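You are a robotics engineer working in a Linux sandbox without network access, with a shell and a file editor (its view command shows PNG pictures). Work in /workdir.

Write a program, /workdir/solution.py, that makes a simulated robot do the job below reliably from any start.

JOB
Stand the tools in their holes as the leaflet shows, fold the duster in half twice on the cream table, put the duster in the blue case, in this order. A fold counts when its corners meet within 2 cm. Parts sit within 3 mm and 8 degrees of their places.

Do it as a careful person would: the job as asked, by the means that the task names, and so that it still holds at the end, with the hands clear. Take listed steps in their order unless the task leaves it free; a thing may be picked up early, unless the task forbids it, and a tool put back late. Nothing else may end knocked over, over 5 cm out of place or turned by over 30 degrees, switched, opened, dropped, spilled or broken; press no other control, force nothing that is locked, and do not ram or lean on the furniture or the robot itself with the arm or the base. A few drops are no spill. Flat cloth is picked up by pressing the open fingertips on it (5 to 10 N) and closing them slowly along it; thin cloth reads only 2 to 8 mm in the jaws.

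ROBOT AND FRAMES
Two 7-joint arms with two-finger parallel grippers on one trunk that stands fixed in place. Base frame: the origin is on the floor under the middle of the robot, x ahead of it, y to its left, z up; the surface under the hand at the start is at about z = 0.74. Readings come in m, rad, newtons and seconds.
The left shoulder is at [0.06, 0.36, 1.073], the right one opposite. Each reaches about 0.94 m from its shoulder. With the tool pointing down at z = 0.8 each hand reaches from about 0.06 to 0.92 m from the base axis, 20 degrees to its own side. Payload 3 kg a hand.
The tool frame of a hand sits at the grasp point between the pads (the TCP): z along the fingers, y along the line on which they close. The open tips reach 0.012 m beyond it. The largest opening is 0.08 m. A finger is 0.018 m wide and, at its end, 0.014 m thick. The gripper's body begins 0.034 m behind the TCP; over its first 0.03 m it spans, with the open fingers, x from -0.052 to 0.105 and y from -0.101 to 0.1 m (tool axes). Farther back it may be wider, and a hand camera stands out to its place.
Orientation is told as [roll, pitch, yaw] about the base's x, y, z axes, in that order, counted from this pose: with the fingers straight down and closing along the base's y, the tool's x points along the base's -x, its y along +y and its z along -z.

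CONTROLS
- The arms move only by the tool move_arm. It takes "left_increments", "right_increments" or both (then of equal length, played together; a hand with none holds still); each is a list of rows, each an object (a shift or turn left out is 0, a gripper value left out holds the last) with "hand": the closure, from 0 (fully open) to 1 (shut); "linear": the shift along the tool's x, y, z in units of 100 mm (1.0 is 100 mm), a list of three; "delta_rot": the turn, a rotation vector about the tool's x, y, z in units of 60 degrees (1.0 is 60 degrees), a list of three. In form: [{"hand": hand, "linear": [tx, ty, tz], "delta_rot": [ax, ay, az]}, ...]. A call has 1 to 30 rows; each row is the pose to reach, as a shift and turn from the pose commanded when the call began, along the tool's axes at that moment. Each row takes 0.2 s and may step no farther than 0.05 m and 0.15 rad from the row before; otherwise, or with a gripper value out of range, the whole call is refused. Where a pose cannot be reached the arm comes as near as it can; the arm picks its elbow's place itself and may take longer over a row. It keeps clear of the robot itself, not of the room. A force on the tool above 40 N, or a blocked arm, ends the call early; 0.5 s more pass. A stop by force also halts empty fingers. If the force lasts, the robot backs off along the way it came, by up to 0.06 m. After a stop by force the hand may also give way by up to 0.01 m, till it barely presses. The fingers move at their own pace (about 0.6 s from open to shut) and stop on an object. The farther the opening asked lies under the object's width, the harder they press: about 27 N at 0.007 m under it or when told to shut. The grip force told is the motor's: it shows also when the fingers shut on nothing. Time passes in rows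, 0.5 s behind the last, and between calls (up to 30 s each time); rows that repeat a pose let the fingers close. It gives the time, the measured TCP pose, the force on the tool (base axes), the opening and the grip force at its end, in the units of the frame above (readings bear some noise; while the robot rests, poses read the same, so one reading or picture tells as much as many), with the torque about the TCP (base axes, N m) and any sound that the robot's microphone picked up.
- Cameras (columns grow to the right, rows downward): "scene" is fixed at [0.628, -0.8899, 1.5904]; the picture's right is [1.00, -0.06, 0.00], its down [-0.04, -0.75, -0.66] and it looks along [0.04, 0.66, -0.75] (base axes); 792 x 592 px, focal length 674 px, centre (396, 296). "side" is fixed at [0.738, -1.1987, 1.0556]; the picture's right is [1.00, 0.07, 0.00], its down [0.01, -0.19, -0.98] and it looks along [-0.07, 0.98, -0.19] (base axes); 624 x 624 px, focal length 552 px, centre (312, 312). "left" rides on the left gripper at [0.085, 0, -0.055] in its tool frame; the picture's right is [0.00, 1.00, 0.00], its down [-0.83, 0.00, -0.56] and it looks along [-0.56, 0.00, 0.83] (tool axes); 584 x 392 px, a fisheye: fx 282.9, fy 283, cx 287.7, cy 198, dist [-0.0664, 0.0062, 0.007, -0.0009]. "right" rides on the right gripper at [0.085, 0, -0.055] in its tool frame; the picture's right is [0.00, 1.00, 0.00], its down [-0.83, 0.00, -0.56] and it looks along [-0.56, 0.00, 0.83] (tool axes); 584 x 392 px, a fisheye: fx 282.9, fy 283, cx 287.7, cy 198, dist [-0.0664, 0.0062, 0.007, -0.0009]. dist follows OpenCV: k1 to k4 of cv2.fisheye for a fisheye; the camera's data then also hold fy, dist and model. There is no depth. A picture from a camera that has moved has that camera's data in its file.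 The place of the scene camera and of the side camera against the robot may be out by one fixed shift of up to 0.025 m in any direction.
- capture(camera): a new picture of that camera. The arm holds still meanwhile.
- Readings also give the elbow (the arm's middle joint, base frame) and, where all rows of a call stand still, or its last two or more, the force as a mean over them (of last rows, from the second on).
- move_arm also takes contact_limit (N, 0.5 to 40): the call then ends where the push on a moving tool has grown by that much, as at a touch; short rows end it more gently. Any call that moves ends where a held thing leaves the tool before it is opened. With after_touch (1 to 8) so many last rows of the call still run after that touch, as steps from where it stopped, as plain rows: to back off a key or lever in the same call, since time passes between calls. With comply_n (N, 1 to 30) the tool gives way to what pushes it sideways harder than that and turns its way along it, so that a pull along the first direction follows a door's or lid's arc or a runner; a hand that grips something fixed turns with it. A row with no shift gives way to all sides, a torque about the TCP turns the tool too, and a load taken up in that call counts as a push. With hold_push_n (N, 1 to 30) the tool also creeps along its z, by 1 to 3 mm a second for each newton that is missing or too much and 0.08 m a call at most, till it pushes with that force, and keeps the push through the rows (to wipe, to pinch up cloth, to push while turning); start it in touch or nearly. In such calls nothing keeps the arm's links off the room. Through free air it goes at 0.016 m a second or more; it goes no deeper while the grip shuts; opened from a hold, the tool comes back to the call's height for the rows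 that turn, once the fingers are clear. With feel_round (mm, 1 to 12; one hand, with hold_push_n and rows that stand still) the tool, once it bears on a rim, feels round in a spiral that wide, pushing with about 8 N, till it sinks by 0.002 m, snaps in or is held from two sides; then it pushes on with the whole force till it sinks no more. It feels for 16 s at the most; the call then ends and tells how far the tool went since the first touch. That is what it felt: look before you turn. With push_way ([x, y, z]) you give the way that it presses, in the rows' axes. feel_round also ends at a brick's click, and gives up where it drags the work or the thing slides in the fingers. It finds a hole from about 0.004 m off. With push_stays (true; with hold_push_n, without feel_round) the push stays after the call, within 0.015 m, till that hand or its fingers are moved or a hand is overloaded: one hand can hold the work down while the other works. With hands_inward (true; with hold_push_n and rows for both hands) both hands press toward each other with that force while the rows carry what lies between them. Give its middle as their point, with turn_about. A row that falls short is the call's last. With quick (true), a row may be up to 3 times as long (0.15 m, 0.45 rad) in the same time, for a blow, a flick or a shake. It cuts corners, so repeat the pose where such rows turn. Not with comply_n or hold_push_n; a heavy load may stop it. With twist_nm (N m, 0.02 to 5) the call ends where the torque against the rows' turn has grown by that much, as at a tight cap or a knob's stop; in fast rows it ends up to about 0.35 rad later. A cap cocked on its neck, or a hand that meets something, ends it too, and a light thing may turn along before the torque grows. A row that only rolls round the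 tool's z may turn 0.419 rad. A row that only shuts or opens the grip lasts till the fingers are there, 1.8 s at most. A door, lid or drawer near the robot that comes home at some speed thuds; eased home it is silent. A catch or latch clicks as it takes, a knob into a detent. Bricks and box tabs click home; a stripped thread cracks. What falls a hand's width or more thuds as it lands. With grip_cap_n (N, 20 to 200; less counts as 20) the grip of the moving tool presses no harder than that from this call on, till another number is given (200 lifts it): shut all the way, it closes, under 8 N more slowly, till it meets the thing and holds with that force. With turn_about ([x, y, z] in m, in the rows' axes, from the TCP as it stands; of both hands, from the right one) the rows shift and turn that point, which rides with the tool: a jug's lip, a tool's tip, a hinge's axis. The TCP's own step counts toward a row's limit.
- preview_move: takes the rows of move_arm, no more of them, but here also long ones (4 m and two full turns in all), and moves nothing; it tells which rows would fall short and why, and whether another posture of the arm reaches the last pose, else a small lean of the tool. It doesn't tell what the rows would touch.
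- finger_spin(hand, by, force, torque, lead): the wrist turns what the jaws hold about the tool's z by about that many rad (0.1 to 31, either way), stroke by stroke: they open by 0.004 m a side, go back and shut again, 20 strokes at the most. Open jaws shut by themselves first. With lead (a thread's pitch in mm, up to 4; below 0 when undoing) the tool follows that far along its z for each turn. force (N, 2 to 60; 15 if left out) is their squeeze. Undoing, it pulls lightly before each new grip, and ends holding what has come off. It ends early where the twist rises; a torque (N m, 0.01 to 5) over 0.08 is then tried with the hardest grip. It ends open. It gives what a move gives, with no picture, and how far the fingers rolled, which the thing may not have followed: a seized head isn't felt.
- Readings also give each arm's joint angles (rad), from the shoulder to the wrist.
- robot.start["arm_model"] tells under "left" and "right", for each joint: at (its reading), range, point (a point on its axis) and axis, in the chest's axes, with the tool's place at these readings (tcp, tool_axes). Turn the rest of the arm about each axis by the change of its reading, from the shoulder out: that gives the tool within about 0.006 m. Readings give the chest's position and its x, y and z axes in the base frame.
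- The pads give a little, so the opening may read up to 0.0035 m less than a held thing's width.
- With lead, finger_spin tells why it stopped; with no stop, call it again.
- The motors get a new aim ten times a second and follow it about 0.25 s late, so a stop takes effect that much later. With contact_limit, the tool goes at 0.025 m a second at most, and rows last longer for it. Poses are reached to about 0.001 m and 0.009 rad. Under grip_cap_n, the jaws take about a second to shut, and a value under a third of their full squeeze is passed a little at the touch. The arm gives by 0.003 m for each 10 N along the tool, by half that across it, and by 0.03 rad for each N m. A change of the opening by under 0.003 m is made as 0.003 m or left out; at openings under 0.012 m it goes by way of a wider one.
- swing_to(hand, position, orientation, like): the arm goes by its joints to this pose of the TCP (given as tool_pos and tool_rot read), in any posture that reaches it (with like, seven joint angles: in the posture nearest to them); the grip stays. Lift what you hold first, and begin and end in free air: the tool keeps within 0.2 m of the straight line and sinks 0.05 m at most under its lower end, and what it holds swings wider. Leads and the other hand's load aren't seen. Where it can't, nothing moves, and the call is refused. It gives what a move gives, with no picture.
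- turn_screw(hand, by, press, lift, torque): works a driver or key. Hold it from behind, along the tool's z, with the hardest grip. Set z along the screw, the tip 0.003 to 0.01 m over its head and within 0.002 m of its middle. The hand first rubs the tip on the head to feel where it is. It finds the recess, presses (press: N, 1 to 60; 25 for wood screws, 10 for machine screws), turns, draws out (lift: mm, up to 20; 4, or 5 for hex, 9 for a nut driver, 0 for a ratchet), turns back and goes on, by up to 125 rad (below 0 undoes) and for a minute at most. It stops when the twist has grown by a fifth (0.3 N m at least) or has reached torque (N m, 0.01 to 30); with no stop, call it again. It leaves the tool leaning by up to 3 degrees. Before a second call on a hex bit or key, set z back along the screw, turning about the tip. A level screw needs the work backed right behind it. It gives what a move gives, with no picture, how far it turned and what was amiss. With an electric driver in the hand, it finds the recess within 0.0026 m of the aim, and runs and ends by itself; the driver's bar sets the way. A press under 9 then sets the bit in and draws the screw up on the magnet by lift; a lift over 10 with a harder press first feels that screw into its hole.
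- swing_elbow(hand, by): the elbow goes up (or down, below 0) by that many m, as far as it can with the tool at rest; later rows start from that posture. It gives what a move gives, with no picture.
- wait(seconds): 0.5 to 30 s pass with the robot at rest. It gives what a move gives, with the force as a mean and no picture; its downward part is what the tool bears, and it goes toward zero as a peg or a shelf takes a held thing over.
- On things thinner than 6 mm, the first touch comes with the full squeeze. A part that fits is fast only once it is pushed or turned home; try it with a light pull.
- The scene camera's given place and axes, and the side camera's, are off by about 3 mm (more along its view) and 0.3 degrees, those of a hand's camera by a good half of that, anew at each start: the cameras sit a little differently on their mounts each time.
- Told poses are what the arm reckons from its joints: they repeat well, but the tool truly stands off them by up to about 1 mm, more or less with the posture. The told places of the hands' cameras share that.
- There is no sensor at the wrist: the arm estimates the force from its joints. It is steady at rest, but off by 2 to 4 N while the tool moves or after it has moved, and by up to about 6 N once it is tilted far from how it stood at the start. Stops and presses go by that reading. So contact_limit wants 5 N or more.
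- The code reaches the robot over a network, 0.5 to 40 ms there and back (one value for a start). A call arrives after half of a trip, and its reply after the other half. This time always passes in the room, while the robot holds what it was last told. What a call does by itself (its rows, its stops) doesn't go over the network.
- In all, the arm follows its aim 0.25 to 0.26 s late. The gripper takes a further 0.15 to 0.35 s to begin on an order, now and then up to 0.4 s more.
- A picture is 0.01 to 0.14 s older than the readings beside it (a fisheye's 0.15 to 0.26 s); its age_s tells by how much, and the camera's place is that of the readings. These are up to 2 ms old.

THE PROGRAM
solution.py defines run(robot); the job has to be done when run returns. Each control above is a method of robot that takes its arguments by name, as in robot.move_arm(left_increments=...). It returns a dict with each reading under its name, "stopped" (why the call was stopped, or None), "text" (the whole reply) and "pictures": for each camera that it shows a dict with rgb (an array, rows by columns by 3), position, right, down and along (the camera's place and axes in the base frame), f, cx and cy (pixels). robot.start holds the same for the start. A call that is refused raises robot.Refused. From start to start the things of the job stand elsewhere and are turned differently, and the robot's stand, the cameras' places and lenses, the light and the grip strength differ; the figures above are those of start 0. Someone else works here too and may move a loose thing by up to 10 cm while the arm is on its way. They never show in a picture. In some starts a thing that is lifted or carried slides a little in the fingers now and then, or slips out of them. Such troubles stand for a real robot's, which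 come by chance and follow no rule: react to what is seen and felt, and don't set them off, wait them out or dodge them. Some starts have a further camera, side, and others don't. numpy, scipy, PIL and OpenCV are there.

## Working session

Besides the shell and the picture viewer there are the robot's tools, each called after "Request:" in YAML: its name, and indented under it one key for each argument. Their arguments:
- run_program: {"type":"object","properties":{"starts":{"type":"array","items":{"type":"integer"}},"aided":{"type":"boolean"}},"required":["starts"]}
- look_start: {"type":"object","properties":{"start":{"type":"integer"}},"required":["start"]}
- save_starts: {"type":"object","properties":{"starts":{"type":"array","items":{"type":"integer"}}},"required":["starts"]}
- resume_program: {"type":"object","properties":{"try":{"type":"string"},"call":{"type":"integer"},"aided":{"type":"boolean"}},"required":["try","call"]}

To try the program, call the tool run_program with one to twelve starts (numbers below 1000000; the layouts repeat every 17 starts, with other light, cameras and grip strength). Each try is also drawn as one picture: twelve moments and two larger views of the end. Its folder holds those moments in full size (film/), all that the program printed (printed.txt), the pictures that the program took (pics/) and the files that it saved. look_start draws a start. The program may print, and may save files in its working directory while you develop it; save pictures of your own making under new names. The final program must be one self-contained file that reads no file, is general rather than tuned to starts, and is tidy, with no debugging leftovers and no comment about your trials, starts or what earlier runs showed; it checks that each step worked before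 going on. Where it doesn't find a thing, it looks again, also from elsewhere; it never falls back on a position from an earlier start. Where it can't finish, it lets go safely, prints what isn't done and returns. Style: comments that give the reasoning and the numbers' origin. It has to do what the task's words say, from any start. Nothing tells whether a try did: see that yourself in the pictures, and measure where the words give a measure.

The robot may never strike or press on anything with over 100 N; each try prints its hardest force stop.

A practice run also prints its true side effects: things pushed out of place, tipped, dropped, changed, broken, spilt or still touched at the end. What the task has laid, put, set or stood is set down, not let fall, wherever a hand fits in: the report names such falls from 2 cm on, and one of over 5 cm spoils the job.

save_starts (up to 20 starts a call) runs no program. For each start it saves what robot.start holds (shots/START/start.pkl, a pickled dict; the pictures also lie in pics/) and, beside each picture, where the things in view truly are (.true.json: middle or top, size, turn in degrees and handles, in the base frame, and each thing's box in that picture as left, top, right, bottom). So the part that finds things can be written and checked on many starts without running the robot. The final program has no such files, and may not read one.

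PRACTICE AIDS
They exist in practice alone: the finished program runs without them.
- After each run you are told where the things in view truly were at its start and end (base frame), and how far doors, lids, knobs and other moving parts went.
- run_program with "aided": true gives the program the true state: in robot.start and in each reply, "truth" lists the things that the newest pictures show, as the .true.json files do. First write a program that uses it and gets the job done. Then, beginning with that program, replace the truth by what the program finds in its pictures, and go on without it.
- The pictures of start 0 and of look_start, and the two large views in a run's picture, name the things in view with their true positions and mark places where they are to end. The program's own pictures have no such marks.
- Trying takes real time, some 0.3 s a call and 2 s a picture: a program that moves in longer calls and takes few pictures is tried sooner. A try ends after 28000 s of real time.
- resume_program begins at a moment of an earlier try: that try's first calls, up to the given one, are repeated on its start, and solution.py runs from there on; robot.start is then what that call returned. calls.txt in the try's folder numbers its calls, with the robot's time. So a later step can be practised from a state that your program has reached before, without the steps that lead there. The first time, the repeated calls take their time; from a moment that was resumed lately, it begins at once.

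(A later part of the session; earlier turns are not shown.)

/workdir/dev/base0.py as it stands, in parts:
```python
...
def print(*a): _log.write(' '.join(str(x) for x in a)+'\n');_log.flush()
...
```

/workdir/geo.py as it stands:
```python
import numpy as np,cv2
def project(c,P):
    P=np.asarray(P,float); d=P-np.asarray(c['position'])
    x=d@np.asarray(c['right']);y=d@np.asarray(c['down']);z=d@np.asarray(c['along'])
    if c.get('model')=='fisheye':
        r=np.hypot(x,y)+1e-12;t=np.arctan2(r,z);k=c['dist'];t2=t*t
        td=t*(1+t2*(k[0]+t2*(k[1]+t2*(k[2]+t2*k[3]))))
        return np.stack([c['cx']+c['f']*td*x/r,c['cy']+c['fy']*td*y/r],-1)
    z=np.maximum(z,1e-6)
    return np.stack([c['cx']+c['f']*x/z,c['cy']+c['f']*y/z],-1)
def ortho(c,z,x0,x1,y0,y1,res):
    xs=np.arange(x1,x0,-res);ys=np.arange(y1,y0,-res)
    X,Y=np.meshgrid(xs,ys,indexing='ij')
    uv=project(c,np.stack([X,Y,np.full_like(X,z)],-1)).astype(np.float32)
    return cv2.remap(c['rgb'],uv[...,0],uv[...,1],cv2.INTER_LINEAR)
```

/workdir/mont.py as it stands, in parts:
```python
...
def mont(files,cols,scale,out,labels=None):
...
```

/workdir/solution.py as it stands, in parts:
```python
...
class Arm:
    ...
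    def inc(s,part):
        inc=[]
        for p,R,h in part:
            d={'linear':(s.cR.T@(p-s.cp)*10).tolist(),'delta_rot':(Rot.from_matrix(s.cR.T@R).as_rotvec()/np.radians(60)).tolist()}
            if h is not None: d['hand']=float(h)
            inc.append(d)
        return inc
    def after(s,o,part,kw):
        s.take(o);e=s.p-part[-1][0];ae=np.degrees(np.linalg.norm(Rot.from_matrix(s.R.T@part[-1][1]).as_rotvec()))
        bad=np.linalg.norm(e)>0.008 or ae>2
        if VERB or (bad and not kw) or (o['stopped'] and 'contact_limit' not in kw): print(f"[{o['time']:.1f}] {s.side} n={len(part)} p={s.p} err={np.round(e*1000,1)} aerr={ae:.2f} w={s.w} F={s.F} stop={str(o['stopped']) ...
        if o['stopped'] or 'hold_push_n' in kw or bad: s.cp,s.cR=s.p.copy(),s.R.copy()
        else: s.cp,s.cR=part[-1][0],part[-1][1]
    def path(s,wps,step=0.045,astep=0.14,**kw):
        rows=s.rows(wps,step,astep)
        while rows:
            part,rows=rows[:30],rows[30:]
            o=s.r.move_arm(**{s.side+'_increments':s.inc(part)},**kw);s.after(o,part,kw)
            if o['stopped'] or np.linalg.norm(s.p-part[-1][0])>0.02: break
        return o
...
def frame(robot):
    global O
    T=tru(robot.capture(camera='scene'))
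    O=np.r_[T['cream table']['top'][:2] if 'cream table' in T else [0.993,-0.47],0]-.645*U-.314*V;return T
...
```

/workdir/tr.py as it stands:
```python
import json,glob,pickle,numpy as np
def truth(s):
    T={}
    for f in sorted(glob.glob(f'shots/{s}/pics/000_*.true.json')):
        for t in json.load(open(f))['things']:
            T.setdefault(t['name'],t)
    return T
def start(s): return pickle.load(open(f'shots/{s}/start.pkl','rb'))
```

```bash
cd /workdir; python - <<'E'
from tr import *
for s in range(17):
    S=start(s);print(s,S['left_tool_pos'],S['left_tool_rot'],S['right_tool_pos'],np.round(S['left_joint angles'],1),list(S['pictures']))
S=start(0);print([k for k in S]);print({k:v for k,v in S['pictures']['right'].items() if k!='rgb'})
print(S['arm_model']['right'])
E
ls runs/021_start0 runs/021_start0/pics; head -5 runs/021_start0/calls.txt; tail -3 runs/021_start0/calls.txt
```

```text
0 [0.6549, -0.0192, 1.0165] [0.0, 0.0, 0.0] [0.4801, -0.3749, 1.0636] [ 0.5  0.5  0.1  1.4 -0.   1.2  0.6] ['scene', 'right', 'left', 'side']
1 [0.5801, 0.1274, 0.9898] [0.0, 0.0, 0.0] [0.3927, -0.3381, 0.9843] [ 0.3  0.2  0.1  2.1 -0.   0.9  0.4] ['scene', 'right', 'left', 'side']
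2 [0.5995, -0.0136, 1.0402] [0.0, 0.0, 0.0] [0.53, -0.4138, 1.026] [ 0.5  0.4  0.1  1.7 -0.   1.1  0.6] ['scene', 'right', 'left', 'side']
3 [0.408, 0.0427, 1.0531] [0.0, 0.002, 0.0] [0.4657, -0.4788, 1.0831] [ 0.6 -0.2  0.1  2.4  0.   1.   0.7] ['scene', 'right', 'left', 'side']
4 [0.6172, 0.0011, 1.0451] [0.0, 0.0, 0.0] [0.5021, -0.4579, 1.0134] [ 0.5  0.4  0.1  1.6 -0.   1.1  0.6] ['scene', 'right', 'left', 'side']
5 [0.6156, 0.2905, 1.0257] [0.0, 0.0, 0.0] [0.4848, -0.1741, 1.0036] [ 0.1  0.1  0.   2.1 -0.   1.   0.1] ['scene', 'right', 'left', 'side']
6 [0.5325, 0.0321, 1.0521] [0.0, 0.0, 0.0] [0.3916, -0.3477, 1.0589] [ 0.5  0.1  0.1  2.  -0.   1.   0.6] ['scene', 'right', 'left', 'side']
7 [0.5112, 0.1699, 1.0075] [0.0, 0.0, 0.0] [0.4608, -0.3437, 1.0696] [ 0.3 -0.1  0.1  2.4  0.   0.9  0.4] ['scene', 'right', 'left', 'side']
8 [0.6582, 0.0016, 1.0755] [0.0, 0.0, 0.0] [0.4179, -0.3694, 1.0199] [ 0.5  0.5  0.1  1.4 -0.   1.3  0.6] ['scene', 'right', 'left', 'side']
9 [0.5784, 0.1615, 1.0687] [0.0, 0.0, 0.0] [0.4663, -0.2873, 0.9832] [ 0.2  0.   0.1  2.  -0.   1.1  0.4] ['scene', 'right', 'left', 'side']
10 [0.5893, -0.014, 0.9826] [0.0, 0.0, 0.0] [0.4722, -0.44, 0.9919] [ 0.5  0.4  0.1  1.8 -0.1  1.   0.7] ['scene', 'right', 'left', 'side']
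11 [0.5868, 0.1489, 1.0053] [0.005, 0.0, -0.007] [0.5381, -0.2123, 1.0035] [ 0.3  0.1  0.1  2.1 -0.   0.9  0.4] ['scene', 'right', 'left', 'side']
12 [0.4096, 0.0309, 1.0844] [0.0, 0.002, 0.0] [0.4336, -0.3243, 1.0198] [-0.5 -0.5  1.1  2.2  0.5  1.2  0.4] ['scene', 'right', 'left', 'side']
13 [0.4825, 0.0557, 1.035] [0.002, -0.003, -0.002] [0.3852, -0.3816, 0.9894] [ 0.5 -0.   0.1  2.2  0.   1.   0.6] ['scene', 'right', 'left', 'side']
14 [0.5443, 0.1034, 1.0153] [0.0, 0.0, -0.002] [0.4626, -0.3194, 0.9986] [ 0.4  0.1  0.1  2.1 -0.   0.9  0.5] ['scene', 'right', 'left', 'side']
15 [0.5528, 0.0288, 1.0294] [0.0, 0.0, 0.0] [0.472, -0.381, 0.9852] [ 0.5  0.2  0.1  2.  -0.   1.   0.6] ['scene', 'right', 'left', 'side']
16 [0.4826, 0.0499, 1.0193] [0.0, 0.0, 0.0] [0.4208, -0.4647, 1.0383] [ 0.5 -0.   0.2  2.2  0.   0.9  0.6] ['scene', 'right', 'left', 'side']
['stopped', 'text', 'time', 'left_tool_pos', 'left_tool_rot', 'left_ft_force', 'left_ft_torque', 'left_width', 'left_grip_force', 'left_joint angles', 'left_elbow', 'right_tool_pos', 'right_tool_rot', 'right_ft_force', 'right_ft_torque', 'right_width', 'right_grip_force', 'right_joint angles', 'right_elbow', 'chest position', 'chest axes', 'pictures', 'arm_model']
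{'position': array([ 0.3945, -0.3748,  1.1193]), 'right': array([ 1.e-04,  1.e+00, -4.e-04]), 'down': array([8.270e-01, 1.000e-04, 5.622e-01]), 'along': array([ 5.622e-01, -4.000e-04, -8.270e-01]), 'f': 282.9, 'cx': 287.7, 'cy': 198.0, 'fy': 283.0, 'dist': array([-0.0664,  0.0062,  0.007 , -0.0009]), 'model': 'fisheye', 'age_s': 0.192}
{'at': [-0.03368, -0.37577, -0.00175, 2.4864, -0.00052, 1.03079, -0.03526], 'range': [[-2.86234, 2.86234], [-1.72788, 1.72788], [-2.86234, 2.86234], [0.10472, 3.03687], [-2.86234, 2.86234], [-0.57596, 3.12414], [-3.64774, 2.07694]], 'point': [[0.06, -0.36, 0.0], [0.06, -0.36, 0.0], [-0.0559, -0.3561, 0.2939], [0.0208, -0.3588, 0.3242], [0.3923, -0.3719, 0.1976], [0.3923, -0.3719, 0.1976], [0.4803, -0.375, 0.0906]], 'axis': [[0.0, 0.0, 1.0], [0.0337, 0.9994, 0.0], [-0.3668, 0.0124, 0.9302], [0.0354, 0.9994, 0.0007], [0.8573, -0.03, -0.514], [0.0351, 0.9994, 0.0002], [0.0002, 0.0002, -1.0]], 'slides': [False, False, False, False, False, False, False], 'tcp': [0.4803, -0.3749, -0.0094], 'tool_axes': [[-1.0, -0.0001, -0.0002], [-0.0001, 1.0, 0.0002], [0.0002, 0.0002, -1.0]]}
runs/021_start0:
calls.txt
film
film.png
log.txt
look219.pkl
pics
printed.txt
snap01.pkl
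snap02.pkl
snap03.pkl
snap04.pkl
snap05.pkl
snap06.pkl
solution.py

runs/021_start0/pics:
115_right.json
115_right.png
116_scene.json
116_scene.png
121_right.json
121_right.png
123_right.json
123_right.png
125_right.json
125_right.png
127_right.json
127_right.png
130_right.json
130_right.png
133_right.json
133_right.png
134_right.json
134_right.png
1 8.8 s move_arm
2 12.1 s swing_to
3 16.2 s move_arm
4 18.7 s wait
5 18.7 s capture
101 219.5 s move_arm
102 219.5 s capture
103 219.5 s capture
```

```bash
mkdir -p /workdir/src && cd /workdir && cat > src/10_motion.py <<'E'
import pickle  #DEV
import cv2
import numpy as np
from scipy import ndimage, optimize
from scipy.spatial.transform import Rotation

_log = open('log.txt', 'w')  #DEV
np.set_printoptions(precision=4, suppress=True, linewidth=200)  #DEV
def log(*a): _log.write(' '.join(str(x) for x in a) + '\n'); _log.flush()  #DEV

# ----------------------------------------------------------------------------
# Geometry. Lengths are in m, angles in degrees, points in the base frame.
# ----------------------------------------------------------------------------

UP = np.array([0.0, 0.0, 1.0])
TABLE_Z = 0.74                                  # from the task
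TOOL_DOWN = np.diag([-1.0, 1.0, -1.0])          # the tool's axes at [0, 0, 0]
SHOULDER = {'left': np.array([0.06, 0.36, 1.073]),
            'right': np.array([0.06, -0.36, 1.073])}
HAND_CAMERA = np.array([0.085, 0.0, -0.055])    # in the tool frame
MAX_OPENING = 0.08
TIP = 0.012                                     # fingertips beyond the TCP


class Setback(Exception):
    """A step did not work; the caller looks again and repeats it."""


def unit(v):
    v = np.asarray(v, float)
    return v / max(np.linalg.norm(v), 1e-12)


def at(p, z):
    """The point over or under p at height z."""
    return np.array([p[0], p[1], z])


def level(v):
    return at(v, 0.0)


def span(a, b):
    """Distance seen from above."""
    return float(np.hypot(a[0] - b[0], a[1] - b[1]))


def heading(angle):
    return np.array([np.cos(np.radians(angle)), np.sin(np.radians(angle)), 0.0])


def azimuth(v):
    return float(np.degrees(np.arctan2(v[1], v[0])))


def wrap(angle, about=0.0, period=360.0):
    return (angle - about + period / 2) % period - period / 2 + about


def turn(axis, angle):
    return Rotation.from_rotvec(np.asarray(axis, float) * np.radians(angle)).as_matrix()


def angle_between(A, B):
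    return float(np.degrees(Rotation.from_matrix(A.T @ B).magnitude()))


def pose(yaw, lean=0.0, towards=None):
    """Fingers down with the camera looking towards yaw, then leant so that the
    fingers point towards that azimuth (by default the way the camera looks)."""
    axis = np.cross(heading(yaw if towards is None else towards), UP)
    return turn(axis, lean) @ turn(UP, yaw) @ TOOL_DOWN


def split(R):
    """The inverse of pose: the lean as a rotation vector in degrees, and the yaw."""
    axis = np.cross(-UP, R[:, 2])
    lean = np.degrees(np.arctan2(np.linalg.norm(axis), -R[2, 2]))
    upright = turn(unit(axis), -lean) @ R
    return unit(axis) * lean, azimuth(-upright[:, 0])


# ----------------------------------------------------------------------------
# Moving the arms
# ----------------------------------------------------------------------------

class Arm:
    """One arm. Moves are planned from the measured pose, so that what a stop or
    a push has left between the commanded and the true pose does not add up."""

    def __init__(self, robot, side):
        self.robot, self.side, self.shoulder = robot, side, SHOULDER[side]
        self.other = None

    def read(self, reply):
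        side = self.side
        self.p = np.array(reply[side + '_tool_pos'])
        self.R = Rotation.from_euler('xyz', reply[side + '_tool_rot']).as_matrix() @ TOOL_DOWN
        self.width = reply[side + '_width']
        self.force = np.array(reply[side + '_ft_force'])
        self.joints = np.array(reply[side + '_joint angles'])
        self.stopped = reply['stopped']
        self.text = reply['text']
        self.time = reply['time']  #DEV

    def note(self, reply):
        self.read(reply)
        self.other.read(reply)

    def bearing(self, p):
        return azimuth(np.asarray(p) - self.shoulder)

    def wrist_turn(self, yaw, p):
        """The yaw against the arm's own direction. By arm_model the last joint
        allows -119 to 209 degrees of it; the angle is wrapped in the gap."""
        return wrap(yaw - self.bearing(p), 45.0)

    def yaw_free(self, yaw, p):
        return -100.0 <= self.wrist_turn(yaw, p) <= 190.0

    def reaches(self, p, R):
        """By arm_model the wrist lies 0.207 m behind the TCP and 0.088 m beside
        it, and at most 0.719 m from the shoulder; 0.015 m stay in reserve."""
        d = np.asarray(p) - 0.207 * R[:, 2] - self.shoulder
        along = d @ R[:, 2]
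        return np.hypot(along, np.linalg.norm(d - along * R[:, 2]) - 0.088) < 0.704

    def leant(self, p, R):
        """R, leant away from the shoulder as little as it takes to reach p."""
        axis = np.cross(heading(self.bearing(p)), UP)
        for lean in range(0, 61, 2):
            if self.reaches(p, turn(axis, lean) @ R):
                break
        return turn(axis, lean) @ R

    def leg(self, start, goal, step, count=1):
        """Rows (place, axes, opening) from one pose to the next. Lean and yaw are
        blended apart, so the wrist never turns through the gap in its range."""
        (p0, R0), (p1, R1, opening) = start[:2], goal
        p1 = p0 if p1 is None else np.asarray(p1, float)
        R1 = R0 if R1 is None else R1
        (lean0, yaw0), (lean1, yaw1) = split(R0), split(R1)
        spin = wrap(yaw1 - yaw0)
        if abs(spin) > 20:
            spin = (self.wrist_turn(yaw1, p1) - self.wrist_turn(yaw0, p0)
                    + wrap(self.bearing(p1) - self.bearing(p0)))
        # A row may turn by 8.6 degrees and shift by 0.05 m at most.
        count = max(count, int(np.ceil(np.linalg.norm(p1 - p0) / step)),
                    int(np.ceil((abs(spin) + np.linalg.norm(lean1 - lean0)) / 8.0)))
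        rows = []
        for s in np.arange(1, count + 1) / count:
            lean = Rotation.from_rotvec(lean0 + s * (lean1 - lean0), degrees=True).as_matrix()
            rows.append((p0 + s * (p1 - p0), lean @ pose(yaw0 + s * spin), opening))
        return rows

    def plan(self, goals, step):
        rows = [(self.p, self.R)]
        for goal in goals:
            rows += self.leg(rows[-1], goal[:3], step, goal[3])
        return rows[1:]

    def increments(self, rows, start):
        p0, R0 = start[:2]
        out = []
        for p, R, opening in rows:
            row = {'linear': (R0.T @ (p - p0) / 0.1).tolist(),
                   'delta_rot': (Rotation.from_matrix(R0.T @ R).as_rotvec(degrees=True) / 60).tolist()}
            if opening is not None:
                row['hand'] = float(np.clip(1 - opening / MAX_OPENING, 0, 1))
            out.append(row)
        return out

    def go(self, *goals, step=0.045, **options):
        """Through the goals in turn (see to); a Setback unless the last is reached."""
        if not play({self: self.plan(goals, step)}, **options):
            raise Setback(f'the {self.side} arm did not get where it should')

    def attempt(self, *goals, step=0.045, **options):
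        """The same for moves that may end at a touch: True if they ran through."""
        return play({self: self.plan(goals, step)}, **options)

    def swing(self, p, R, like):
        """By the joints, into the posture nearest to like."""
        angles = Rotation.from_matrix(R @ TOOL_DOWN).as_euler('xyz')
        try:
            self.note(self.robot.swing_to(hand=self.side, position=[float(x) for x in p],
                                          orientation=[float(x) for x in angles],
                                          like=[float(x) for x in like]))
        except self.robot.Refused as refusal:
            raise Setback(f'the {self.side} arm cannot swing: {refusal}')
        log(f'[{self.time:.0f}] swing', self.side, self.p, self.joints, self.stopped)  #DEV

    def picture(self):
        """A hand camera's picture is up to 0.26 s old, so the arm settles first."""
        self.note(self.robot.wait(seconds=0.5))
        reply = self.robot.capture(camera=self.side)
        dev_note(self, reply)  #DEV
        return reply['pictures'][self.side]


def to(p=None, R=None, opening=None, rows=1):
    """A goal: place, axes and opening (None keeps each), in at least so many rows."""
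    return p, R, opening, rows


def play(plans, **options):
    """Sends rows of one or both arms, 30 to a call. True if all were reached."""
    arms = list(plans)
    count = len(plans[arms[0]])
    starts = {arm: (arm.p, arm.R) for arm in arms}
    for first in range(0, count, 30):
        parts = {arm: plans[arm][first:first + 30] for arm in arms}
        rows = {arm.side + '_increments': arm.increments(parts[arm], starts[arm]) for arm in arms}
        try:
            arms[0].note(arms[0].robot.move_arm(**rows, **options))
        except arms[0].robot.Refused as refusal:
            raise Setback(f'a move was refused: {refusal}')
        starts = {arm: parts[arm][-1] for arm in arms}
        for arm in arms:
            off = np.linalg.norm(arm.p - starts[arm][0])
            short = off > 0.012 or angle_between(arm.R, starts[arm][1]) > 6
            if (short and not options) or (arm.stopped and 'contact_limit' not in options): log(f'[{arm.time:.0f}] !', arm.side, 'p', arm.p, 'off', arm.p - starts[arm][0], 'ang %.1f' % angle_between(arm.R, starts[arm][1]), 'q', arm.joints, 'F', arm.force, arm.text[:260] if not arm.stopped else arm.stopped[:160])  #DEV
            if arm.stopped or (short and 'hold_push_n' not in options):
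                return False
    return True


def together(goals, step=0.045, **options):
    """Both arms through their goals, leg by leg in step. True if all were reached."""
    plans = {arm: [(arm.p, arm.R)] for arm in goals}
    for legs in zip(*goals.values()):
        legs = dict(zip(goals, legs))
        count = max(len(arm.leg(plans[arm][-1], g[:3], step, g[3])) for arm, g in legs.items())
        for arm, g in legs.items():
            plans[arm] += arm.leg(plans[arm][-1], g[:3], step, count)
    return play({arm: rows[1:] for arm, rows in plans.items()}, **options)


TRUTH = {}  #DEV
def dev_note(arm, reply):  #DEV
    T = {t['name']: t for t in reply.get('truth', [])}; TRUTH.update(T)  #DEV
    dev_note.n = getattr(dev_note, 'n', 0) + 1  #DEV
    pickle.dump((reply['pictures'][arm.side], T, arm.p, arm.R), open('p%03d.pkl' % dev_note.n, 'wb'))  #DEV
E
cat > dev/c1.py <<'E'
U=heading(-45);V=heading(45)
def run(robot):
    A=Arm(robot,'right');L=Arm(robot,'left');A.other=L;L.other=A;A.note(robot.start)
    for t in robot.start['truth']: TRUTH[t['name']]=t
    O=level(np.array(TRUTH['cream table']['top']))-.645*U-.314*V
    W=lambda u,v,z:O+u*U+v*V+z*UP
    def look(c,yaw,lean):
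        R=pose(yaw,lean)
        for _ in range(3): R=A.leant(c-R@HAND_CAMERA,pose(yaw,lean))
        A.attempt(to(c-R@HAND_CAMERA,R,0.08));A.picture()
    L.attempt(to(at(L.p,1.15)),to([0.40,0.32,1.15],pose(-10)));log(L.joints)
    look(np.array([0.44,-0.24,1.25]),45,-18)
    look(W(0.13,0.22,1.05),45,-15);look(W(0.30,0.30,1.02),135,-10);look(W(-0.04,0.30,1.02),-45,-10)
    c=np.array(TRUTH['blue case']['centre']);s=unit(level(c-TRUTH['blue case inside']['top']));h=c+0.096*s
    for a in sorted([azimuth(s)+k*90 for k in range(4)],key=lambda a:A.wrist_turn(a,h)):
        if A.yaw_free(a,h): look(at(h,0.945),a,-20)
    for n in('oiler','drill chuck','brass arbor','chip brush','marking crayon','tommy bar'):
        p=at(TRUTH[n]['centre'],0.865);b=A.bearing(p)
        for a in ((b,b+90) if A.wrist_turn(split(A.R)[1],p)<45 else (b+90,b)):
            A.attempt(to(p,A.leant(p,pose(a))));A.picture()
    log(A.joints)
E
cat src/10_motion.py dev/c1.py > solution.py
```

```text
(no output)
```

Request:
run_program:
  starts: [17,18,19,20,21,22,24,25,29,31]
  aided: true

```text
start 17: the program ran to its end; ended at 72 s after 58 calls; force stops 0; side effects: none; picture: runs/022_start17/film.png
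truly, at the start (base frame, m): blue case middle [0.539, -0.242, 0.753], turned 122.0 degrees; oiler middle [0.638, 0.034, 0.778], turned -115.0 degrees; drill chuck middle [0.712, -0.083, 0.766], turned 164.0 degrees; brass arbor middle [0.765, -0.104, 0.767], turned 131.0 degrees; chip brush middle [0.583, -0.033, 0.787], turned -45.0 degrees; marking crayon middle [0.677, -0.127, 0.781], turned -45.0 degrees; tommy bar middle [0.631, -0.081, 0.778], turned -45.0 degrees; duster middle [0.742, -0.396, 0.761], its own corners [[0.752, -0.294, 0.741], [0.797, -0.377, 0.741], [0.753, -0.467, 0.789], [0.679, -0.347, 0.75]], 22% lying open; cream table top [0.993, -0.47, 0.74], turned -45.0 degrees; blue case inside top [0.558, -0.23, 0.744], turned 122.0 degrees
truly, at the end (base frame, m): blue case middle [0.539, -0.242, 0.753], turned 122.0 degrees; oiler middle [0.638, 0.034, 0.778], turned -115.0 degrees; drill chuck middle [0.712, -0.083, 0.766], turned 164.0 degrees; brass arbor middle [0.765, -0.104, 0.767], turned 131.0 degrees; chip brush middle [0.583, -0.033, 0.787], turned -45.0 degrees; marking crayon middle [0.677, -0.127, 0.781], turned -45.0 degrees; tommy bar middle [0.631, -0.081, 0.778], turned -45.0 degrees; duster middle [0.742, -0.396, 0.761], its own corners [[0.752, -0.294, 0.741], [0.797, -0.377, 0.741], [0.753, -0.467, 0.789], [0.679, -0.347, 0.75]], 22% lying open; cream table top [0.993, -0.47, 0.74], turned -45.0 degrees; blue case inside top [0.558, -0.23, 0.744], turned 122.0 degrees; tool block middle [0.641, -0.091, 0.749], turned -45.0 degrees; leaflet middle [1.028, -0.249, 0.873], turned -53.0 degrees

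start 18: the program ran to its end; ended at 69 s after 58 calls; force stops 0; side effects: none; picture: runs/022_start18/film.png
truly, at the start (base frame, m): blue case middle [0.568, -0.175, 0.753], turned -147.0 degrees; oiler middle [0.672, 0.031, 0.778], turned 37.0 degrees; drill chuck middle [0.724, -0.018, 0.766], turned 129.0 degrees; brass arbor middle [0.653, 0.096, 0.767], turned 30.0 degrees; chip brush middle [0.583, 0.038, 0.787], turned -45.0 degrees; marking crayon middle [0.677, -0.056, 0.781], turned -45.0 degrees; tommy bar middle [0.631, -0.011, 0.778], turned -45.0 degrees; duster middle [0.742, -0.326, 0.761], its own corners [[0.752, -0.223, 0.741], [0.797, -0.306, 0.741], [0.753, -0.396, 0.789], [0.679, -0.277, 0.75]], 22% lying open; cream table top [0.993, -0.4, 0.74], turned -45.0 degrees; blue case inside top [0.555, -0.155, 0.744], turned -147.0 degrees; tool block middle [0.641, -0.02, 0.749], turned -45.0 degrees
truly, at the end (base frame, m): blue case middle [0.568, -0.175, 0.753], turned -147.0 degrees; oiler middle [0.672, 0.031, 0.778], turned 37.0 degrees; drill chuck middle [0.724, -0.018, 0.766], turned 129.0 degrees; brass arbor middle [0.653, 0.096, 0.767], turned 30.0 degrees; chip brush middle [0.583, 0.038, 0.787], turned -45.0 degrees; marking crayon middle [0.677, -0.056, 0.781], turned -45.0 degrees; tommy bar middle [0.631, -0.011, 0.778], turned -45.0 degrees; duster middle [0.742, -0.326, 0.761], its own corners [[0.752, -0.223, 0.741], [0.797, -0.306, 0.741], [0.753, -0.396, 0.789], [0.679, -0.277, 0.75]], 22% lying open; cream table top [0.993, -0.4, 0.74], turned -45.0 degrees; blue case inside top [0.555, -0.155, 0.744], turned -147.0 degrees; tool block middle [0.641, -0.02, 0.749], turned -45.0 degrees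; leaflet middle [0.999, -0.128, 0.873], turned -44.0 degrees

start 19: the program ran to its end; ended at 70 s after 58 calls; force stops 0; side effects: none; picture: runs/022_start19/film.png
truly, at the start (base frame, m): blue case middle [0.539, -0.249, 0.753], turned 62.0 degrees; oiler middle [0.575, 0.049, 0.778], turned 8.0 degrees; drill chuck middle [0.722, -0.067, 0.766], turned -166.0 degrees; brass arbor middle [0.655, 0.139, 0.767], turned -58.0 degrees; chip brush middle [0.58, 0.004, 0.787], turned -40.0 degrees; marking crayon middle [0.682, -0.082, 0.781], turned -40.0 degrees; tommy bar middle [0.633, -0.041, 0.778], turned -40.0 degrees; duster middle [0.703, -0.362, 0.762], its own corners [[0.692, -0.26, 0.743], [0.762, -0.342, 0.741], [0.701, -0.425, 0.794], [0.628, -0.316, 0.768]], 22% lying open; cream table top [0.958, -0.435, 0.74], turned -45.0 degrees; blue case inside top [0.56, -0.259, 0.744], turned 62.0 degrees; tool block middle [0.643, -0.049, 0.749], turned -40.0 degrees
truly, at the end (base frame, m): blue case middle [0.539, -0.249, 0.753], turned 62.0 degrees; oiler middle [0.575, 0.049, 0.778], turned 8.0 degrees; drill chuck middle [0.722, -0.067, 0.766], turned -166.0 degrees; brass arbor middle [0.655, 0.139, 0.767], turned -58.0 degrees; chip brush middle [0.58, 0.004, 0.787], turned -40.0 degrees; marking crayon middle [0.682, -0.082, 0.781], turned -40.0 degrees; tommy bar middle [0.633, -0.041, 0.778], turned -40.0 degrees; duster middle [0.703, -0.362, 0.762], its own corners [[0.692, -0.26, 0.743], [0.762, -0.342, 0.741], [0.701, -0.425, 0.794], [0.628, -0.316, 0.768]], 22% lying open; cream table top [0.958, -0.435, 0.74], turned -45.0 degrees; blue case inside top [0.56, -0.259, 0.744], turned 62.0 degrees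; tool block middle [0.643, -0.049, 0.749], turned -40.0 degrees; leaflet middle [1.026, -0.203, 0.873], turned -47.0 degrees

start 20: the program ran to its end; ended at 78 s after 61 calls; force stops 0; side effects: none; picture: runs/022_start20/film.png
truly, at the start (base frame, m): blue case middle [0.455, -0.21, 0.753], turned 31.0 degrees; oiler middle [0.58, -0.033, 0.778], turned -86.0 degrees; drill chuck middle [0.467, 0.01, 0.766], turned -67.0 degrees; brass arbor middle [0.588, 0.136, 0.767], turned -123.0 degrees; chip brush middle [0.497, -0.022, 0.787], turned -45.0 degrees; marking crayon middle [0.591, -0.117, 0.781], turned -45.0 degrees; tommy bar middle [0.546, -0.071, 0.778], turned -45.0 degrees; duster middle [0.61, -0.317, 0.759], its own corners [[0.64, -0.204, 0.744], [0.671, -0.294, 0.741], [0.599, -0.395, 0.741], [0.489, -0.349, 0.741]], 29% lying open; cream table top [0.887, -0.435, 0.74], turned -45.0 degrees; blue case inside top [0.467, -0.23, 0.744], turned 31.0 degrees; tool block middle [0.555, -0.081, 0.749], turned -45.0 degrees; leaflet middle [0.934, -0.207, 0.873], turned -51.0 degrees
truly, at the end (base frame, m): blue case middle [0.455, -0.21, 0.753], turned 31.0 degrees; oiler middle [0.58, -0.033, 0.778], turned -86.0 degrees; drill chuck middle [0.467, 0.01, 0.766], turned -67.0 degrees; brass arbor middle [0.588, 0.136, 0.767], turned -123.0 degrees; chip brush middle [0.497, -0.022, 0.787], turned -45.0 degrees; marking crayon middle [0.591, -0.117, 0.781], turned -45.0 degrees; tommy bar middle [0.546, -0.071, 0.778], turned -45.0 degrees; duster middle [0.61, -0.317, 0.759], its own corners [[0.64, -0.204, 0.744], [0.671, -0.294, 0.741], [0.599, -0.395, 0.741], [0.489, -0.349, 0.741]], 29% lying open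; cream table top [0.887, -0.435, 0.74], turned -45.0 degrees; blue case inside top [0.467, -0.23, 0.744], turned 31.0 degrees; tool block middle [0.555, -0.081, 0.749], turned -45.0 degrees; leaflet middle [0.934, -0.207, 0.873], turned -51.0 degrees

start 21: the program ran to its end; ended at 69 s after 58 calls; force stops 0; side effects: none; picture: runs/022_start21/film.png
truly, at the start (base frame, m): blue case middle [0.447, -0.242, 0.753], turned -46.0 degrees; oiler middle [0.524, -0.049, 0.784], turned -44.0 degrees; drill chuck middle [0.635, -0.088, 0.766], turned 68.0 degrees; brass arbor middle [0.616, -0.138, 0.773], turned -44.0 degrees; chip brush middle [0.499, -0.025, 0.787], turned -44.0 degrees; marking crayon middle [0.595, -0.117, 0.781], turned -44.0 degrees; tommy bar middle [0.548, -0.073, 0.778], turned -44.0 degrees; duster middle [0.62, -0.355, 0.755], its own corners [[0.659, -0.246, 0.741], [0.687, -0.33, 0.741], [0.621, -0.457, 0.741], [0.51, -0.356, 0.741]], 33% lying open; cream table top [0.923, -0.47, 0.74], turned -45.0 degrees; blue case inside top [0.43, -0.258, 0.744], turned -46.0 degrees; tool block middle [0.558, -0.082, 0.749], turned -44.0 degrees
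truly, at the end (base frame, m): blue case middle [0.447, -0.242, 0.753], turned -46.0 degrees; oiler middle [0.524, -0.049, 0.784], turned -44.0 degrees; drill chuck middle [0.635, -0.088, 0.766], turned 68.0 degrees; brass arbor middle [0.616, -0.138, 0.773], turned -44.0 degrees; chip brush middle [0.499, -0.025, 0.787], turned -44.0 degrees; marking crayon middle [0.595, -0.117, 0.781], turned -44.0 degrees; tommy bar middle [0.548, -0.073, 0.778], turned -44.0 degrees; duster middle [0.62, -0.355, 0.755], its own corners [[0.659, -0.246, 0.741], [0.687, -0.33, 0.741], [0.621, -0.457, 0.741], [0.51, -0.356, 0.741]], 33% lying open; cream table top [0.923, -0.47, 0.74], turned -45.0 degrees; blue case inside top [0.43, -0.258, 0.744], turned -46.0 degrees; tool block middle [0.558, -0.082, 0.749], turned -44.0 degrees; leaflet middle [0.941, -0.219, 0.873], turned -50.0 degrees

start 22: the program ran to its end; ended at 70 s after 58 calls; force stops 0; side effects: none; picture: runs/022_start22/film.png
truly, at the start (base frame, m): blue case middle [0.493, -0.043, 0.753], turned -39.0 degrees; oiler middle [0.631, 0.256, 0.778], turned -125.0 degrees; drill chuck middle [0.619, 0.073, 0.772], turned -45.0 degrees; brass arbor middle [0.7, 0.069, 0.767], turned -169.0 degrees; chip brush middle [0.547, 0.144, 0.787], turned -45.0 degrees; marking crayon middle [0.641, 0.05, 0.781], turned -45.0 degrees; tommy bar middle [0.596, 0.095, 0.778], turned -45.0 degrees; duster middle [0.705, -0.143, 0.759], its own corners [[0.704, -0.045, 0.741], [0.761, -0.122, 0.741], [0.708, -0.202, 0.741], [0.665, -0.069, 0.754]], 22% lying open; cream table top [0.958, -0.294, 0.74], turned -45.0 degrees; blue case inside top [0.479, -0.061, 0.744], turned -39.0 degrees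; tool block middle [0.605, 0.086, 0.749], turned -45.0 degrees
truly, at the end (base frame, m): blue case middle [0.493, -0.043, 0.753], turned -39.0 degrees; oiler middle [0.631, 0.256, 0.778], turned -125.0 degrees; drill chuck middle [0.619, 0.073, 0.772], turned -45.0 degrees; brass arbor middle [0.7, 0.069, 0.767], turned -169.0 degrees; chip brush middle [0.547, 0.144, 0.787], turned -45.0 degrees; marking crayon middle [0.641, 0.05, 0.781], turned -45.0 degrees; tommy bar middle [0.596, 0.095, 0.778], turned -45.0 degrees; duster middle [0.705, -0.143, 0.759], its own corners [[0.704, -0.045, 0.741], [0.761, -0.122, 0.741], [0.708, -0.202, 0.741], [0.665, -0.069, 0.754]], 22% lying open; cream table top [0.958, -0.294, 0.74], turned -45.0 degrees; blue case inside top [0.479, -0.061, 0.744], turned -39.0 degrees; tool block middle [0.605, 0.086, 0.749], turned -45.0 degrees; leaflet middle [0.953, -0.06, 0.873], turned -44.0 degrees

start 24: the program ran to its end; ended at 70 s after 58 calls; force stops 0; side effects: none; picture: runs/022_start24/film.png
truly, at the start (base frame, m): blue case middle [0.496, -0.111, 0.753], turned -136.0 degrees; oiler middle [0.63, -0.042, 0.778], turned -89.0 degrees; drill chuck middle [0.565, 0.083, 0.766], turned -112.0 degrees; brass arbor middle [0.579, 0.135, 0.767], turned 46.0 degrees; chip brush middle [0.64, 0.121, 0.787], turned -53.0 degrees; marking crayon middle [0.72, 0.014, 0.781], turned -53.0 degrees; tommy bar middle [0.682, 0.066, 0.778], turned -53.0 degrees; duster middle [0.742, -0.255, 0.761], its own corners [[0.752, -0.153, 0.741], [0.797, -0.235, 0.741], [0.753, -0.325, 0.789], [0.679, -0.206, 0.75]], 22% lying open; cream table top [0.993, -0.329, 0.74], turned -45.0 degrees;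 blue case inside top [0.48, -0.094, 0.744], turned -136.0 degrees; tool block middle [0.69, 0.055, 0.749], turned -53.0 degrees
truly, at the end (base frame, m): blue case middle [0.496, -0.111, 0.753], turned -136.0 degrees; oiler middle [0.63, -0.042, 0.778], turned -89.0 degrees; drill chuck middle [0.565, 0.083, 0.766], turned -112.0 degrees; brass arbor middle [0.579, 0.135, 0.767], turned 46.0 degrees; chip brush middle [0.64, 0.121, 0.787], turned -53.0 degrees; marking crayon middle [0.72, 0.014, 0.781], turned -53.0 degrees; tommy bar middle [0.682, 0.066, 0.778], turned -53.0 degrees; duster middle [0.742, -0.255, 0.761], its own corners [[0.752, -0.153, 0.741], [0.797, -0.235, 0.741], [0.753, -0.325, 0.789], [0.679, -0.206, 0.75]], 22% lying open; cream table top [0.993, -0.329, 0.74], turned -45.0 degrees; blue case inside top [0.48, -0.094, 0.744], turned -136.0 degrees; tool block middle [0.69, 0.055, 0.749], turned -53.0 degrees; leaflet middle [1.006, -0.117, 0.873], turned -48.0 degrees

start 25: the program ran to its end; ended at 70 s after 58 calls; force stops 0; side effects: none; picture: runs/022_start25/film.png
truly, at the start (base frame, m): blue case middle [0.442, -0.234, 0.753], turned 143.0 degrees; oiler middle [0.424, -0.027, 0.778], turned 161.0 degrees; drill chuck middle [0.5, -0.062, 0.766], turned 56.0 degrees; brass arbor middle [0.599, -0.105, 0.767], turned -112.0 degrees; chip brush middle [0.522, 0.025, 0.787], turned -45.0 degrees; marking crayon middle [0.617, -0.069, 0.781], turned -45.0 degrees; tommy bar middle [0.572, -0.024, 0.778], turned -45.0 degrees; duster middle [0.624, -0.335, 0.756], its own corners [[0.644, -0.23, 0.749], [0.683, -0.308, 0.741], [0.647, -0.399, 0.741], [0.51, -0.345, 0.749]], 32% lying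 open; cream table top [0.887, -0.435, 0.74], turned -45.0 degrees; blue case inside top [0.456, -0.216, 0.744], turned 143.0 degrees; tool block middle [0.581, -0.033, 0.749], turned -45.0 degrees
truly, at the end (base frame, m): blue case middle [0.442, -0.234, 0.753], turned 143.0 degrees; oiler middle [0.424, -0.027, 0.778], turned 161.0 degrees; drill chuck middle [0.5, -0.062, 0.766], turned 56.0 degrees; brass arbor middle [0.599, -0.105, 0.767], turned -112.0 degrees; chip brush middle [0.522, 0.025, 0.787], turned -45.0 degrees; marking crayon middle [0.617, -0.069, 0.781], turned -45.0 degrees; tommy bar middle [0.572, -0.024, 0.778], turned -45.0 degrees; duster middle [0.624, -0.335, 0.756], its own corners [[0.644, -0.23, 0.749], [0.683, -0.308, 0.741], [0.647, -0.399, 0.741], [0.51, -0.345, 0.749]], 32% lying open; cream table top [0.887, -0.435, 0.74], turned -45.0 degrees; blue case inside top [0.456, -0.216, 0.744], turned 143.0 degrees; tool block middle [0.581, -0.033, 0.749], turned -45.0 degrees; leaflet middle [0.915, -0.163, 0.873], turned -44.0 degrees

start 29: the program ran to its end; ended at 78 s after 61 calls; force stops 0; side effects: none; picture: runs/022_start29/film.png
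truly, at the start (base frame, m): blue case middle [0.524, -0.264, 0.753], turned 28.0 degrees; oiler middle [0.615, 0.007, 0.778], turned 110.0 degrees; drill chuck middle [0.655, 0.162, 0.766], turned -138.0 degrees; brass arbor middle [0.537, -0.043, 0.767], turned 15.0 degrees; chip brush middle [0.547, 0.003, 0.787], turned -45.0 degrees; marking crayon middle [0.641, -0.091, 0.781], turned -45.0 degrees; tommy bar middle [0.596, -0.046, 0.778], turned -45.0 degrees; duster middle [0.703, -0.373, 0.757], its own corners [[0.716, -0.259, 0.741], [0.762, -0.342, 0.741], [0.719, -0.459, 0.744], [0.599, -0.395, 0.777]], 27% lying open; cream table top [0.958, -0.435, 0.74], turned -45.0 degrees; blue case inside top [0.534, -0.284, 0.744], turned 28.0 degrees; tool block middle [0.605, -0.055, 0.749], turned -45.0 degrees
truly, at the end (base frame, m): blue case middle [0.524, -0.264, 0.753], turned 28.0 degrees; oiler middle [0.615, 0.007, 0.778], turned 110.0 degrees; drill chuck middle [0.655, 0.162, 0.766], turned -138.0 degrees; brass arbor middle [0.537, -0.043, 0.767], turned 15.0 degrees; chip brush middle [0.547, 0.003, 0.787], turned -45.0 degrees; marking crayon middle [0.641, -0.091, 0.781], turned -45.0 degrees; tommy bar middle [0.596, -0.046, 0.778], turned -45.0 degrees; duster middle [0.703, -0.373, 0.757], its own corners [[0.716, -0.259, 0.741], [0.762, -0.342, 0.741], [0.719, -0.459, 0.744], [0.599, -0.395, 0.777]], 27% lying open; cream table top [0.958, -0.435, 0.74], turned -45.0 degrees; blue case inside top [0.534, -0.284, 0.744], turned 28.0 degrees; tool block middle [0.605, -0.055, 0.749], turned -45.0 degrees; leaflet middle [0.958, -0.183, 0.873], turned -43.0 degrees

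start 31: the program ran to its end; ended at 69 s after 58 calls; force stops 0; side effects: none; picture: runs/022_start31/film.png
truly, at the start (base frame, m): blue case middle [0.594, -0.139, 0.753], turned -50.0 degrees; oiler middle [0.663, 0.123, 0.778], turned 77.0 degrees; drill chuck middle [0.695, 0.072, 0.766], turned -57.0 degrees; brass arbor middle [0.494, -0.049, 0.767], turned -24.0 degrees; chip brush middle [0.618, 0.073, 0.787], turned -45.0 degrees; marking crayon middle [0.712, -0.021, 0.781], turned -45.0 degrees; tommy bar middle [0.667, 0.025, 0.778], turned -45.0 degrees; duster middle [0.749, -0.279, 0.757], its own corners [[0.754, -0.169, 0.741], [0.81, -0.247, 0.741], [0.743, -0.345, 0.741], [0.667, -0.258, 0.764]], 25% lying open; cream table top [1.029, -0.364, 0.74], turned -45.0 degrees; blue case inside top [0.576, -0.153, 0.744], turned -50.0 degrees; tool block middle [0.676, 0.015, 0.749], turned -45.0 degrees
truly, at the end (base frame, m): blue case middle [0.594, -0.139, 0.753], turned -50.0 degrees; oiler middle [0.663, 0.123, 0.778], turned 77.0 degrees; drill chuck middle [0.695, 0.072, 0.766], turned -57.0 degrees; brass arbor middle [0.494, -0.049, 0.767], turned -24.0 degrees; chip brush middle [0.618, 0.073, 0.787], turned -45.0 degrees; marking crayon middle [0.712, -0.021, 0.781], turned -45.0 degrees; tommy bar middle [0.667, 0.025, 0.778], turned -45.0 degrees; duster middle [0.749, -0.279, 0.757], its own corners [[0.754, -0.169, 0.741], [0.81, -0.247, 0.741], [0.743, -0.345, 0.741], [0.667, -0.258, 0.764]], 25% lying open; cream table top [1.029, -0.364, 0.74], turned -45.0 degrees; blue case inside top [0.576, -0.153, 0.744], turned -50.0 degrees; tool block middle [0.676, 0.015, 0.749], turned -45.0 degrees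; leaflet middle [1.038, -0.128, 0.873], turned -42.0 degrees
```

```bash
cd /workdir; cat runs/022*/log.txt | head -30; cat mont.py; cat > pv.py <<'E'
"""pv.py COLS SCALE files... -> v/a.png ; raw pictures of p*.pkl"""
import sys,pickle,cv2,os
from mont import mont
ims=[];lab=[]
for f in sys.argv[3:]:
    im=pickle.load(open(f,'rb'))[0];ims.append(im['rgb'][::-1,::-1,::-1].copy());lab.append(f.split('start')[1].replace('.pkl',''))
mont(ims,int(sys.argv[1]),float(sys.argv[2]),'v/a.png',lab)
E
python pv.py 4 0.7 runs/022_start{17,22,25}/p00[1-4].pkl
```

```text
[-0.23  -0.724  0.276  2.501  0.182  1.349 -0.236]
[ 0.084  0.571  0.396  1.878 -0.311  0.749 -1.375]
[ 0.332 -0.702 -0.169  2.501 -0.11   1.34   0.054]
[ 0.066  0.709  0.559  1.71  -0.48   0.866 -1.288]
[ 0.304 -0.696 -0.147  2.501 -0.096  1.332  0.037]
[ 0.168  0.621  0.379  1.784 -0.314  0.801 -1.379]
[ 0.349 -0.714 -0.185  2.512 -0.12   1.33   0.063]
[ 0.59   0.365 -0.054  2.168  0.037  0.611 -1.593]
[ 0.342 -0.707 -0.178  2.505 -0.119  1.339  0.058]
[ 0.232  0.38   0.295  2.162 -0.192  0.62  -1.44 ]
[ 0.258 -0.7   -0.117  2.508 -0.068  1.33   0.009]
[ 0.22   0.82   0.607  1.546 -0.539  0.944 -1.278]
[ 0.15  -0.691 -0.026  2.505 -0.017  1.33  -0.033]
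[ 0.332  0.937  0.401  1.23  -0.374  1.045 -1.398]
[ 0.372 -0.712 -0.202  2.51  -0.133  1.333  0.07 ]
[-1.48  -1.127  1.852  1.89   1.21   1.192 -2.244]
[ 0.433 -0.721 -0.253  2.506 -0.162  1.342  0.103]
[ 0.187  0.525  0.36   1.943 -0.272  0.717 -1.391]
[ 0.246 -0.702 -0.103  2.51  -0.066  1.326  0.009]
[ 0.148  0.853  0.548  1.454 -0.503  0.976 -1.307]
import sys,cv2,numpy as np
def mont(files,cols,scale,out,labels=None):
    ims=[cv2.imread(f) if isinstance(f,str) else f for f in files]
    ims=[cv2.resize(i,None,fx=scale,fy=scale,interpolation=cv2.INTER_AREA if scale<1 else cv2.INTER_CUBIC) for i in ims]
    h=max(i.shape[0] for i in ims);w=max(i.shape[1] for i in ims)
    rows=(len(ims)+cols-1)//cols
    M=np.zeros((rows*h,cols*w,3),np.uint8)
    for k,i in enumerate(ims):
        if labels: cv2.putText(i,str(labels[k]),(4,18),0,0.6,(0,255,255),2)
        M[k//cols*h:k//cols*h+i.shape[0],k%cols*w:k%cols*w+i.shape[1]]=i
    cv2.imwrite(out,M)
if __name__=='__main__':
    import os
    mont(sys.argv[4:],int(sys.argv[2]),float(sys.argv[3]),sys.argv[1],[os.path.basename(f)[:-4] for f in sys.argv[4:]])
```

View /workdir/v/a.png

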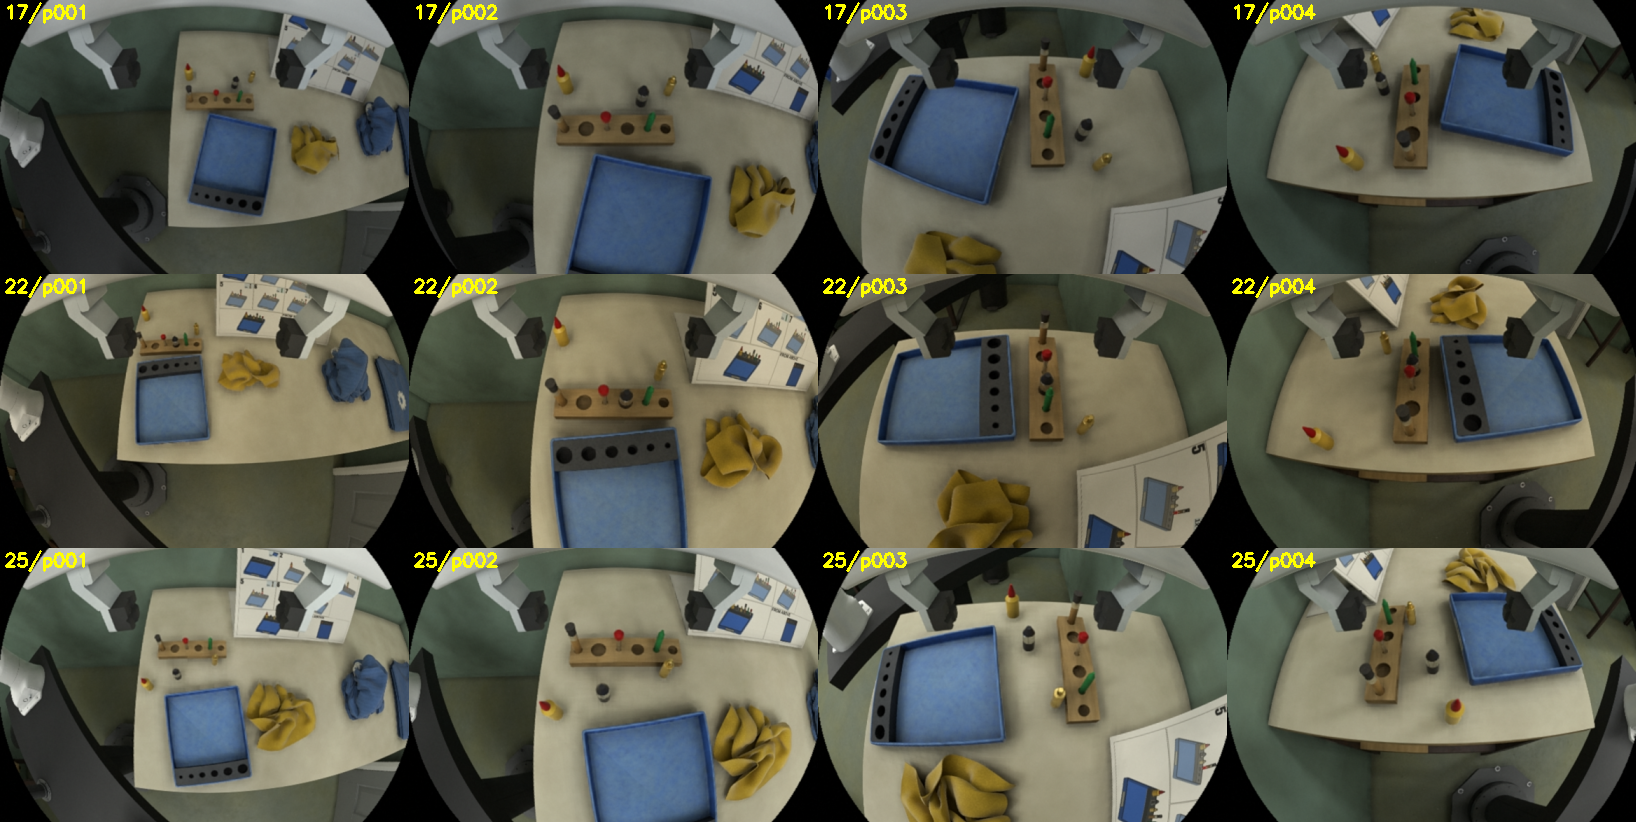

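```bash
cd /workdir; ls runs/022_start17/p0*.pkl | wc -l; python - <<'E'
import pickle,cv2,numpy as np,glob
from geo import *;from mont import mont
ims=[];N=('oiler','drill chuck','brass arbor','chip brush','marking crayon','tommy bar')
for s in (17,21):
  fs=sorted(glob.glob(f'runs/022_start{s}/p0*.pkl'))[-12:]
  for k,n in enumerate(N):
    im,T,p,R=pickle.load(open(fs[2*k],'rb'));c=np.array(T[n]['centre']);print(n,T[n]['foot_top_z'],T[n]['size']) if s==17 else 0
    # vertical plane through the axis, facing the camera
    d=c-im['position'];d[2]=0;d/=np.linalg.norm(d);t=np.array([d[1],-d[0],0])
    q=project(im,c).astype(int);ims.append(im['rgb'][max(q[1]-75,0):q[1]+75,q[0]-40:q[0]+40][::-1,::-1,::-1].copy())
mont(ims,6,3,'v/a.png')
E
```

```text
19
oiler [0.74, 0.816] [0.023, 0.023, 0.076]
drill chuck [0.74, 0.792] [0.019, 0.019, 0.052]
brass arbor [0.74, 0.794] [0.015, 0.015, 0.054]
chip brush [0.746, 0.828] [0.014, 0.014, 0.082]
marking crayon [0.746, 0.816] [0.01, 0.01, 0.07]
tommy bar [0.746, 0.81] [0.014, 0.014, 0.064]
```

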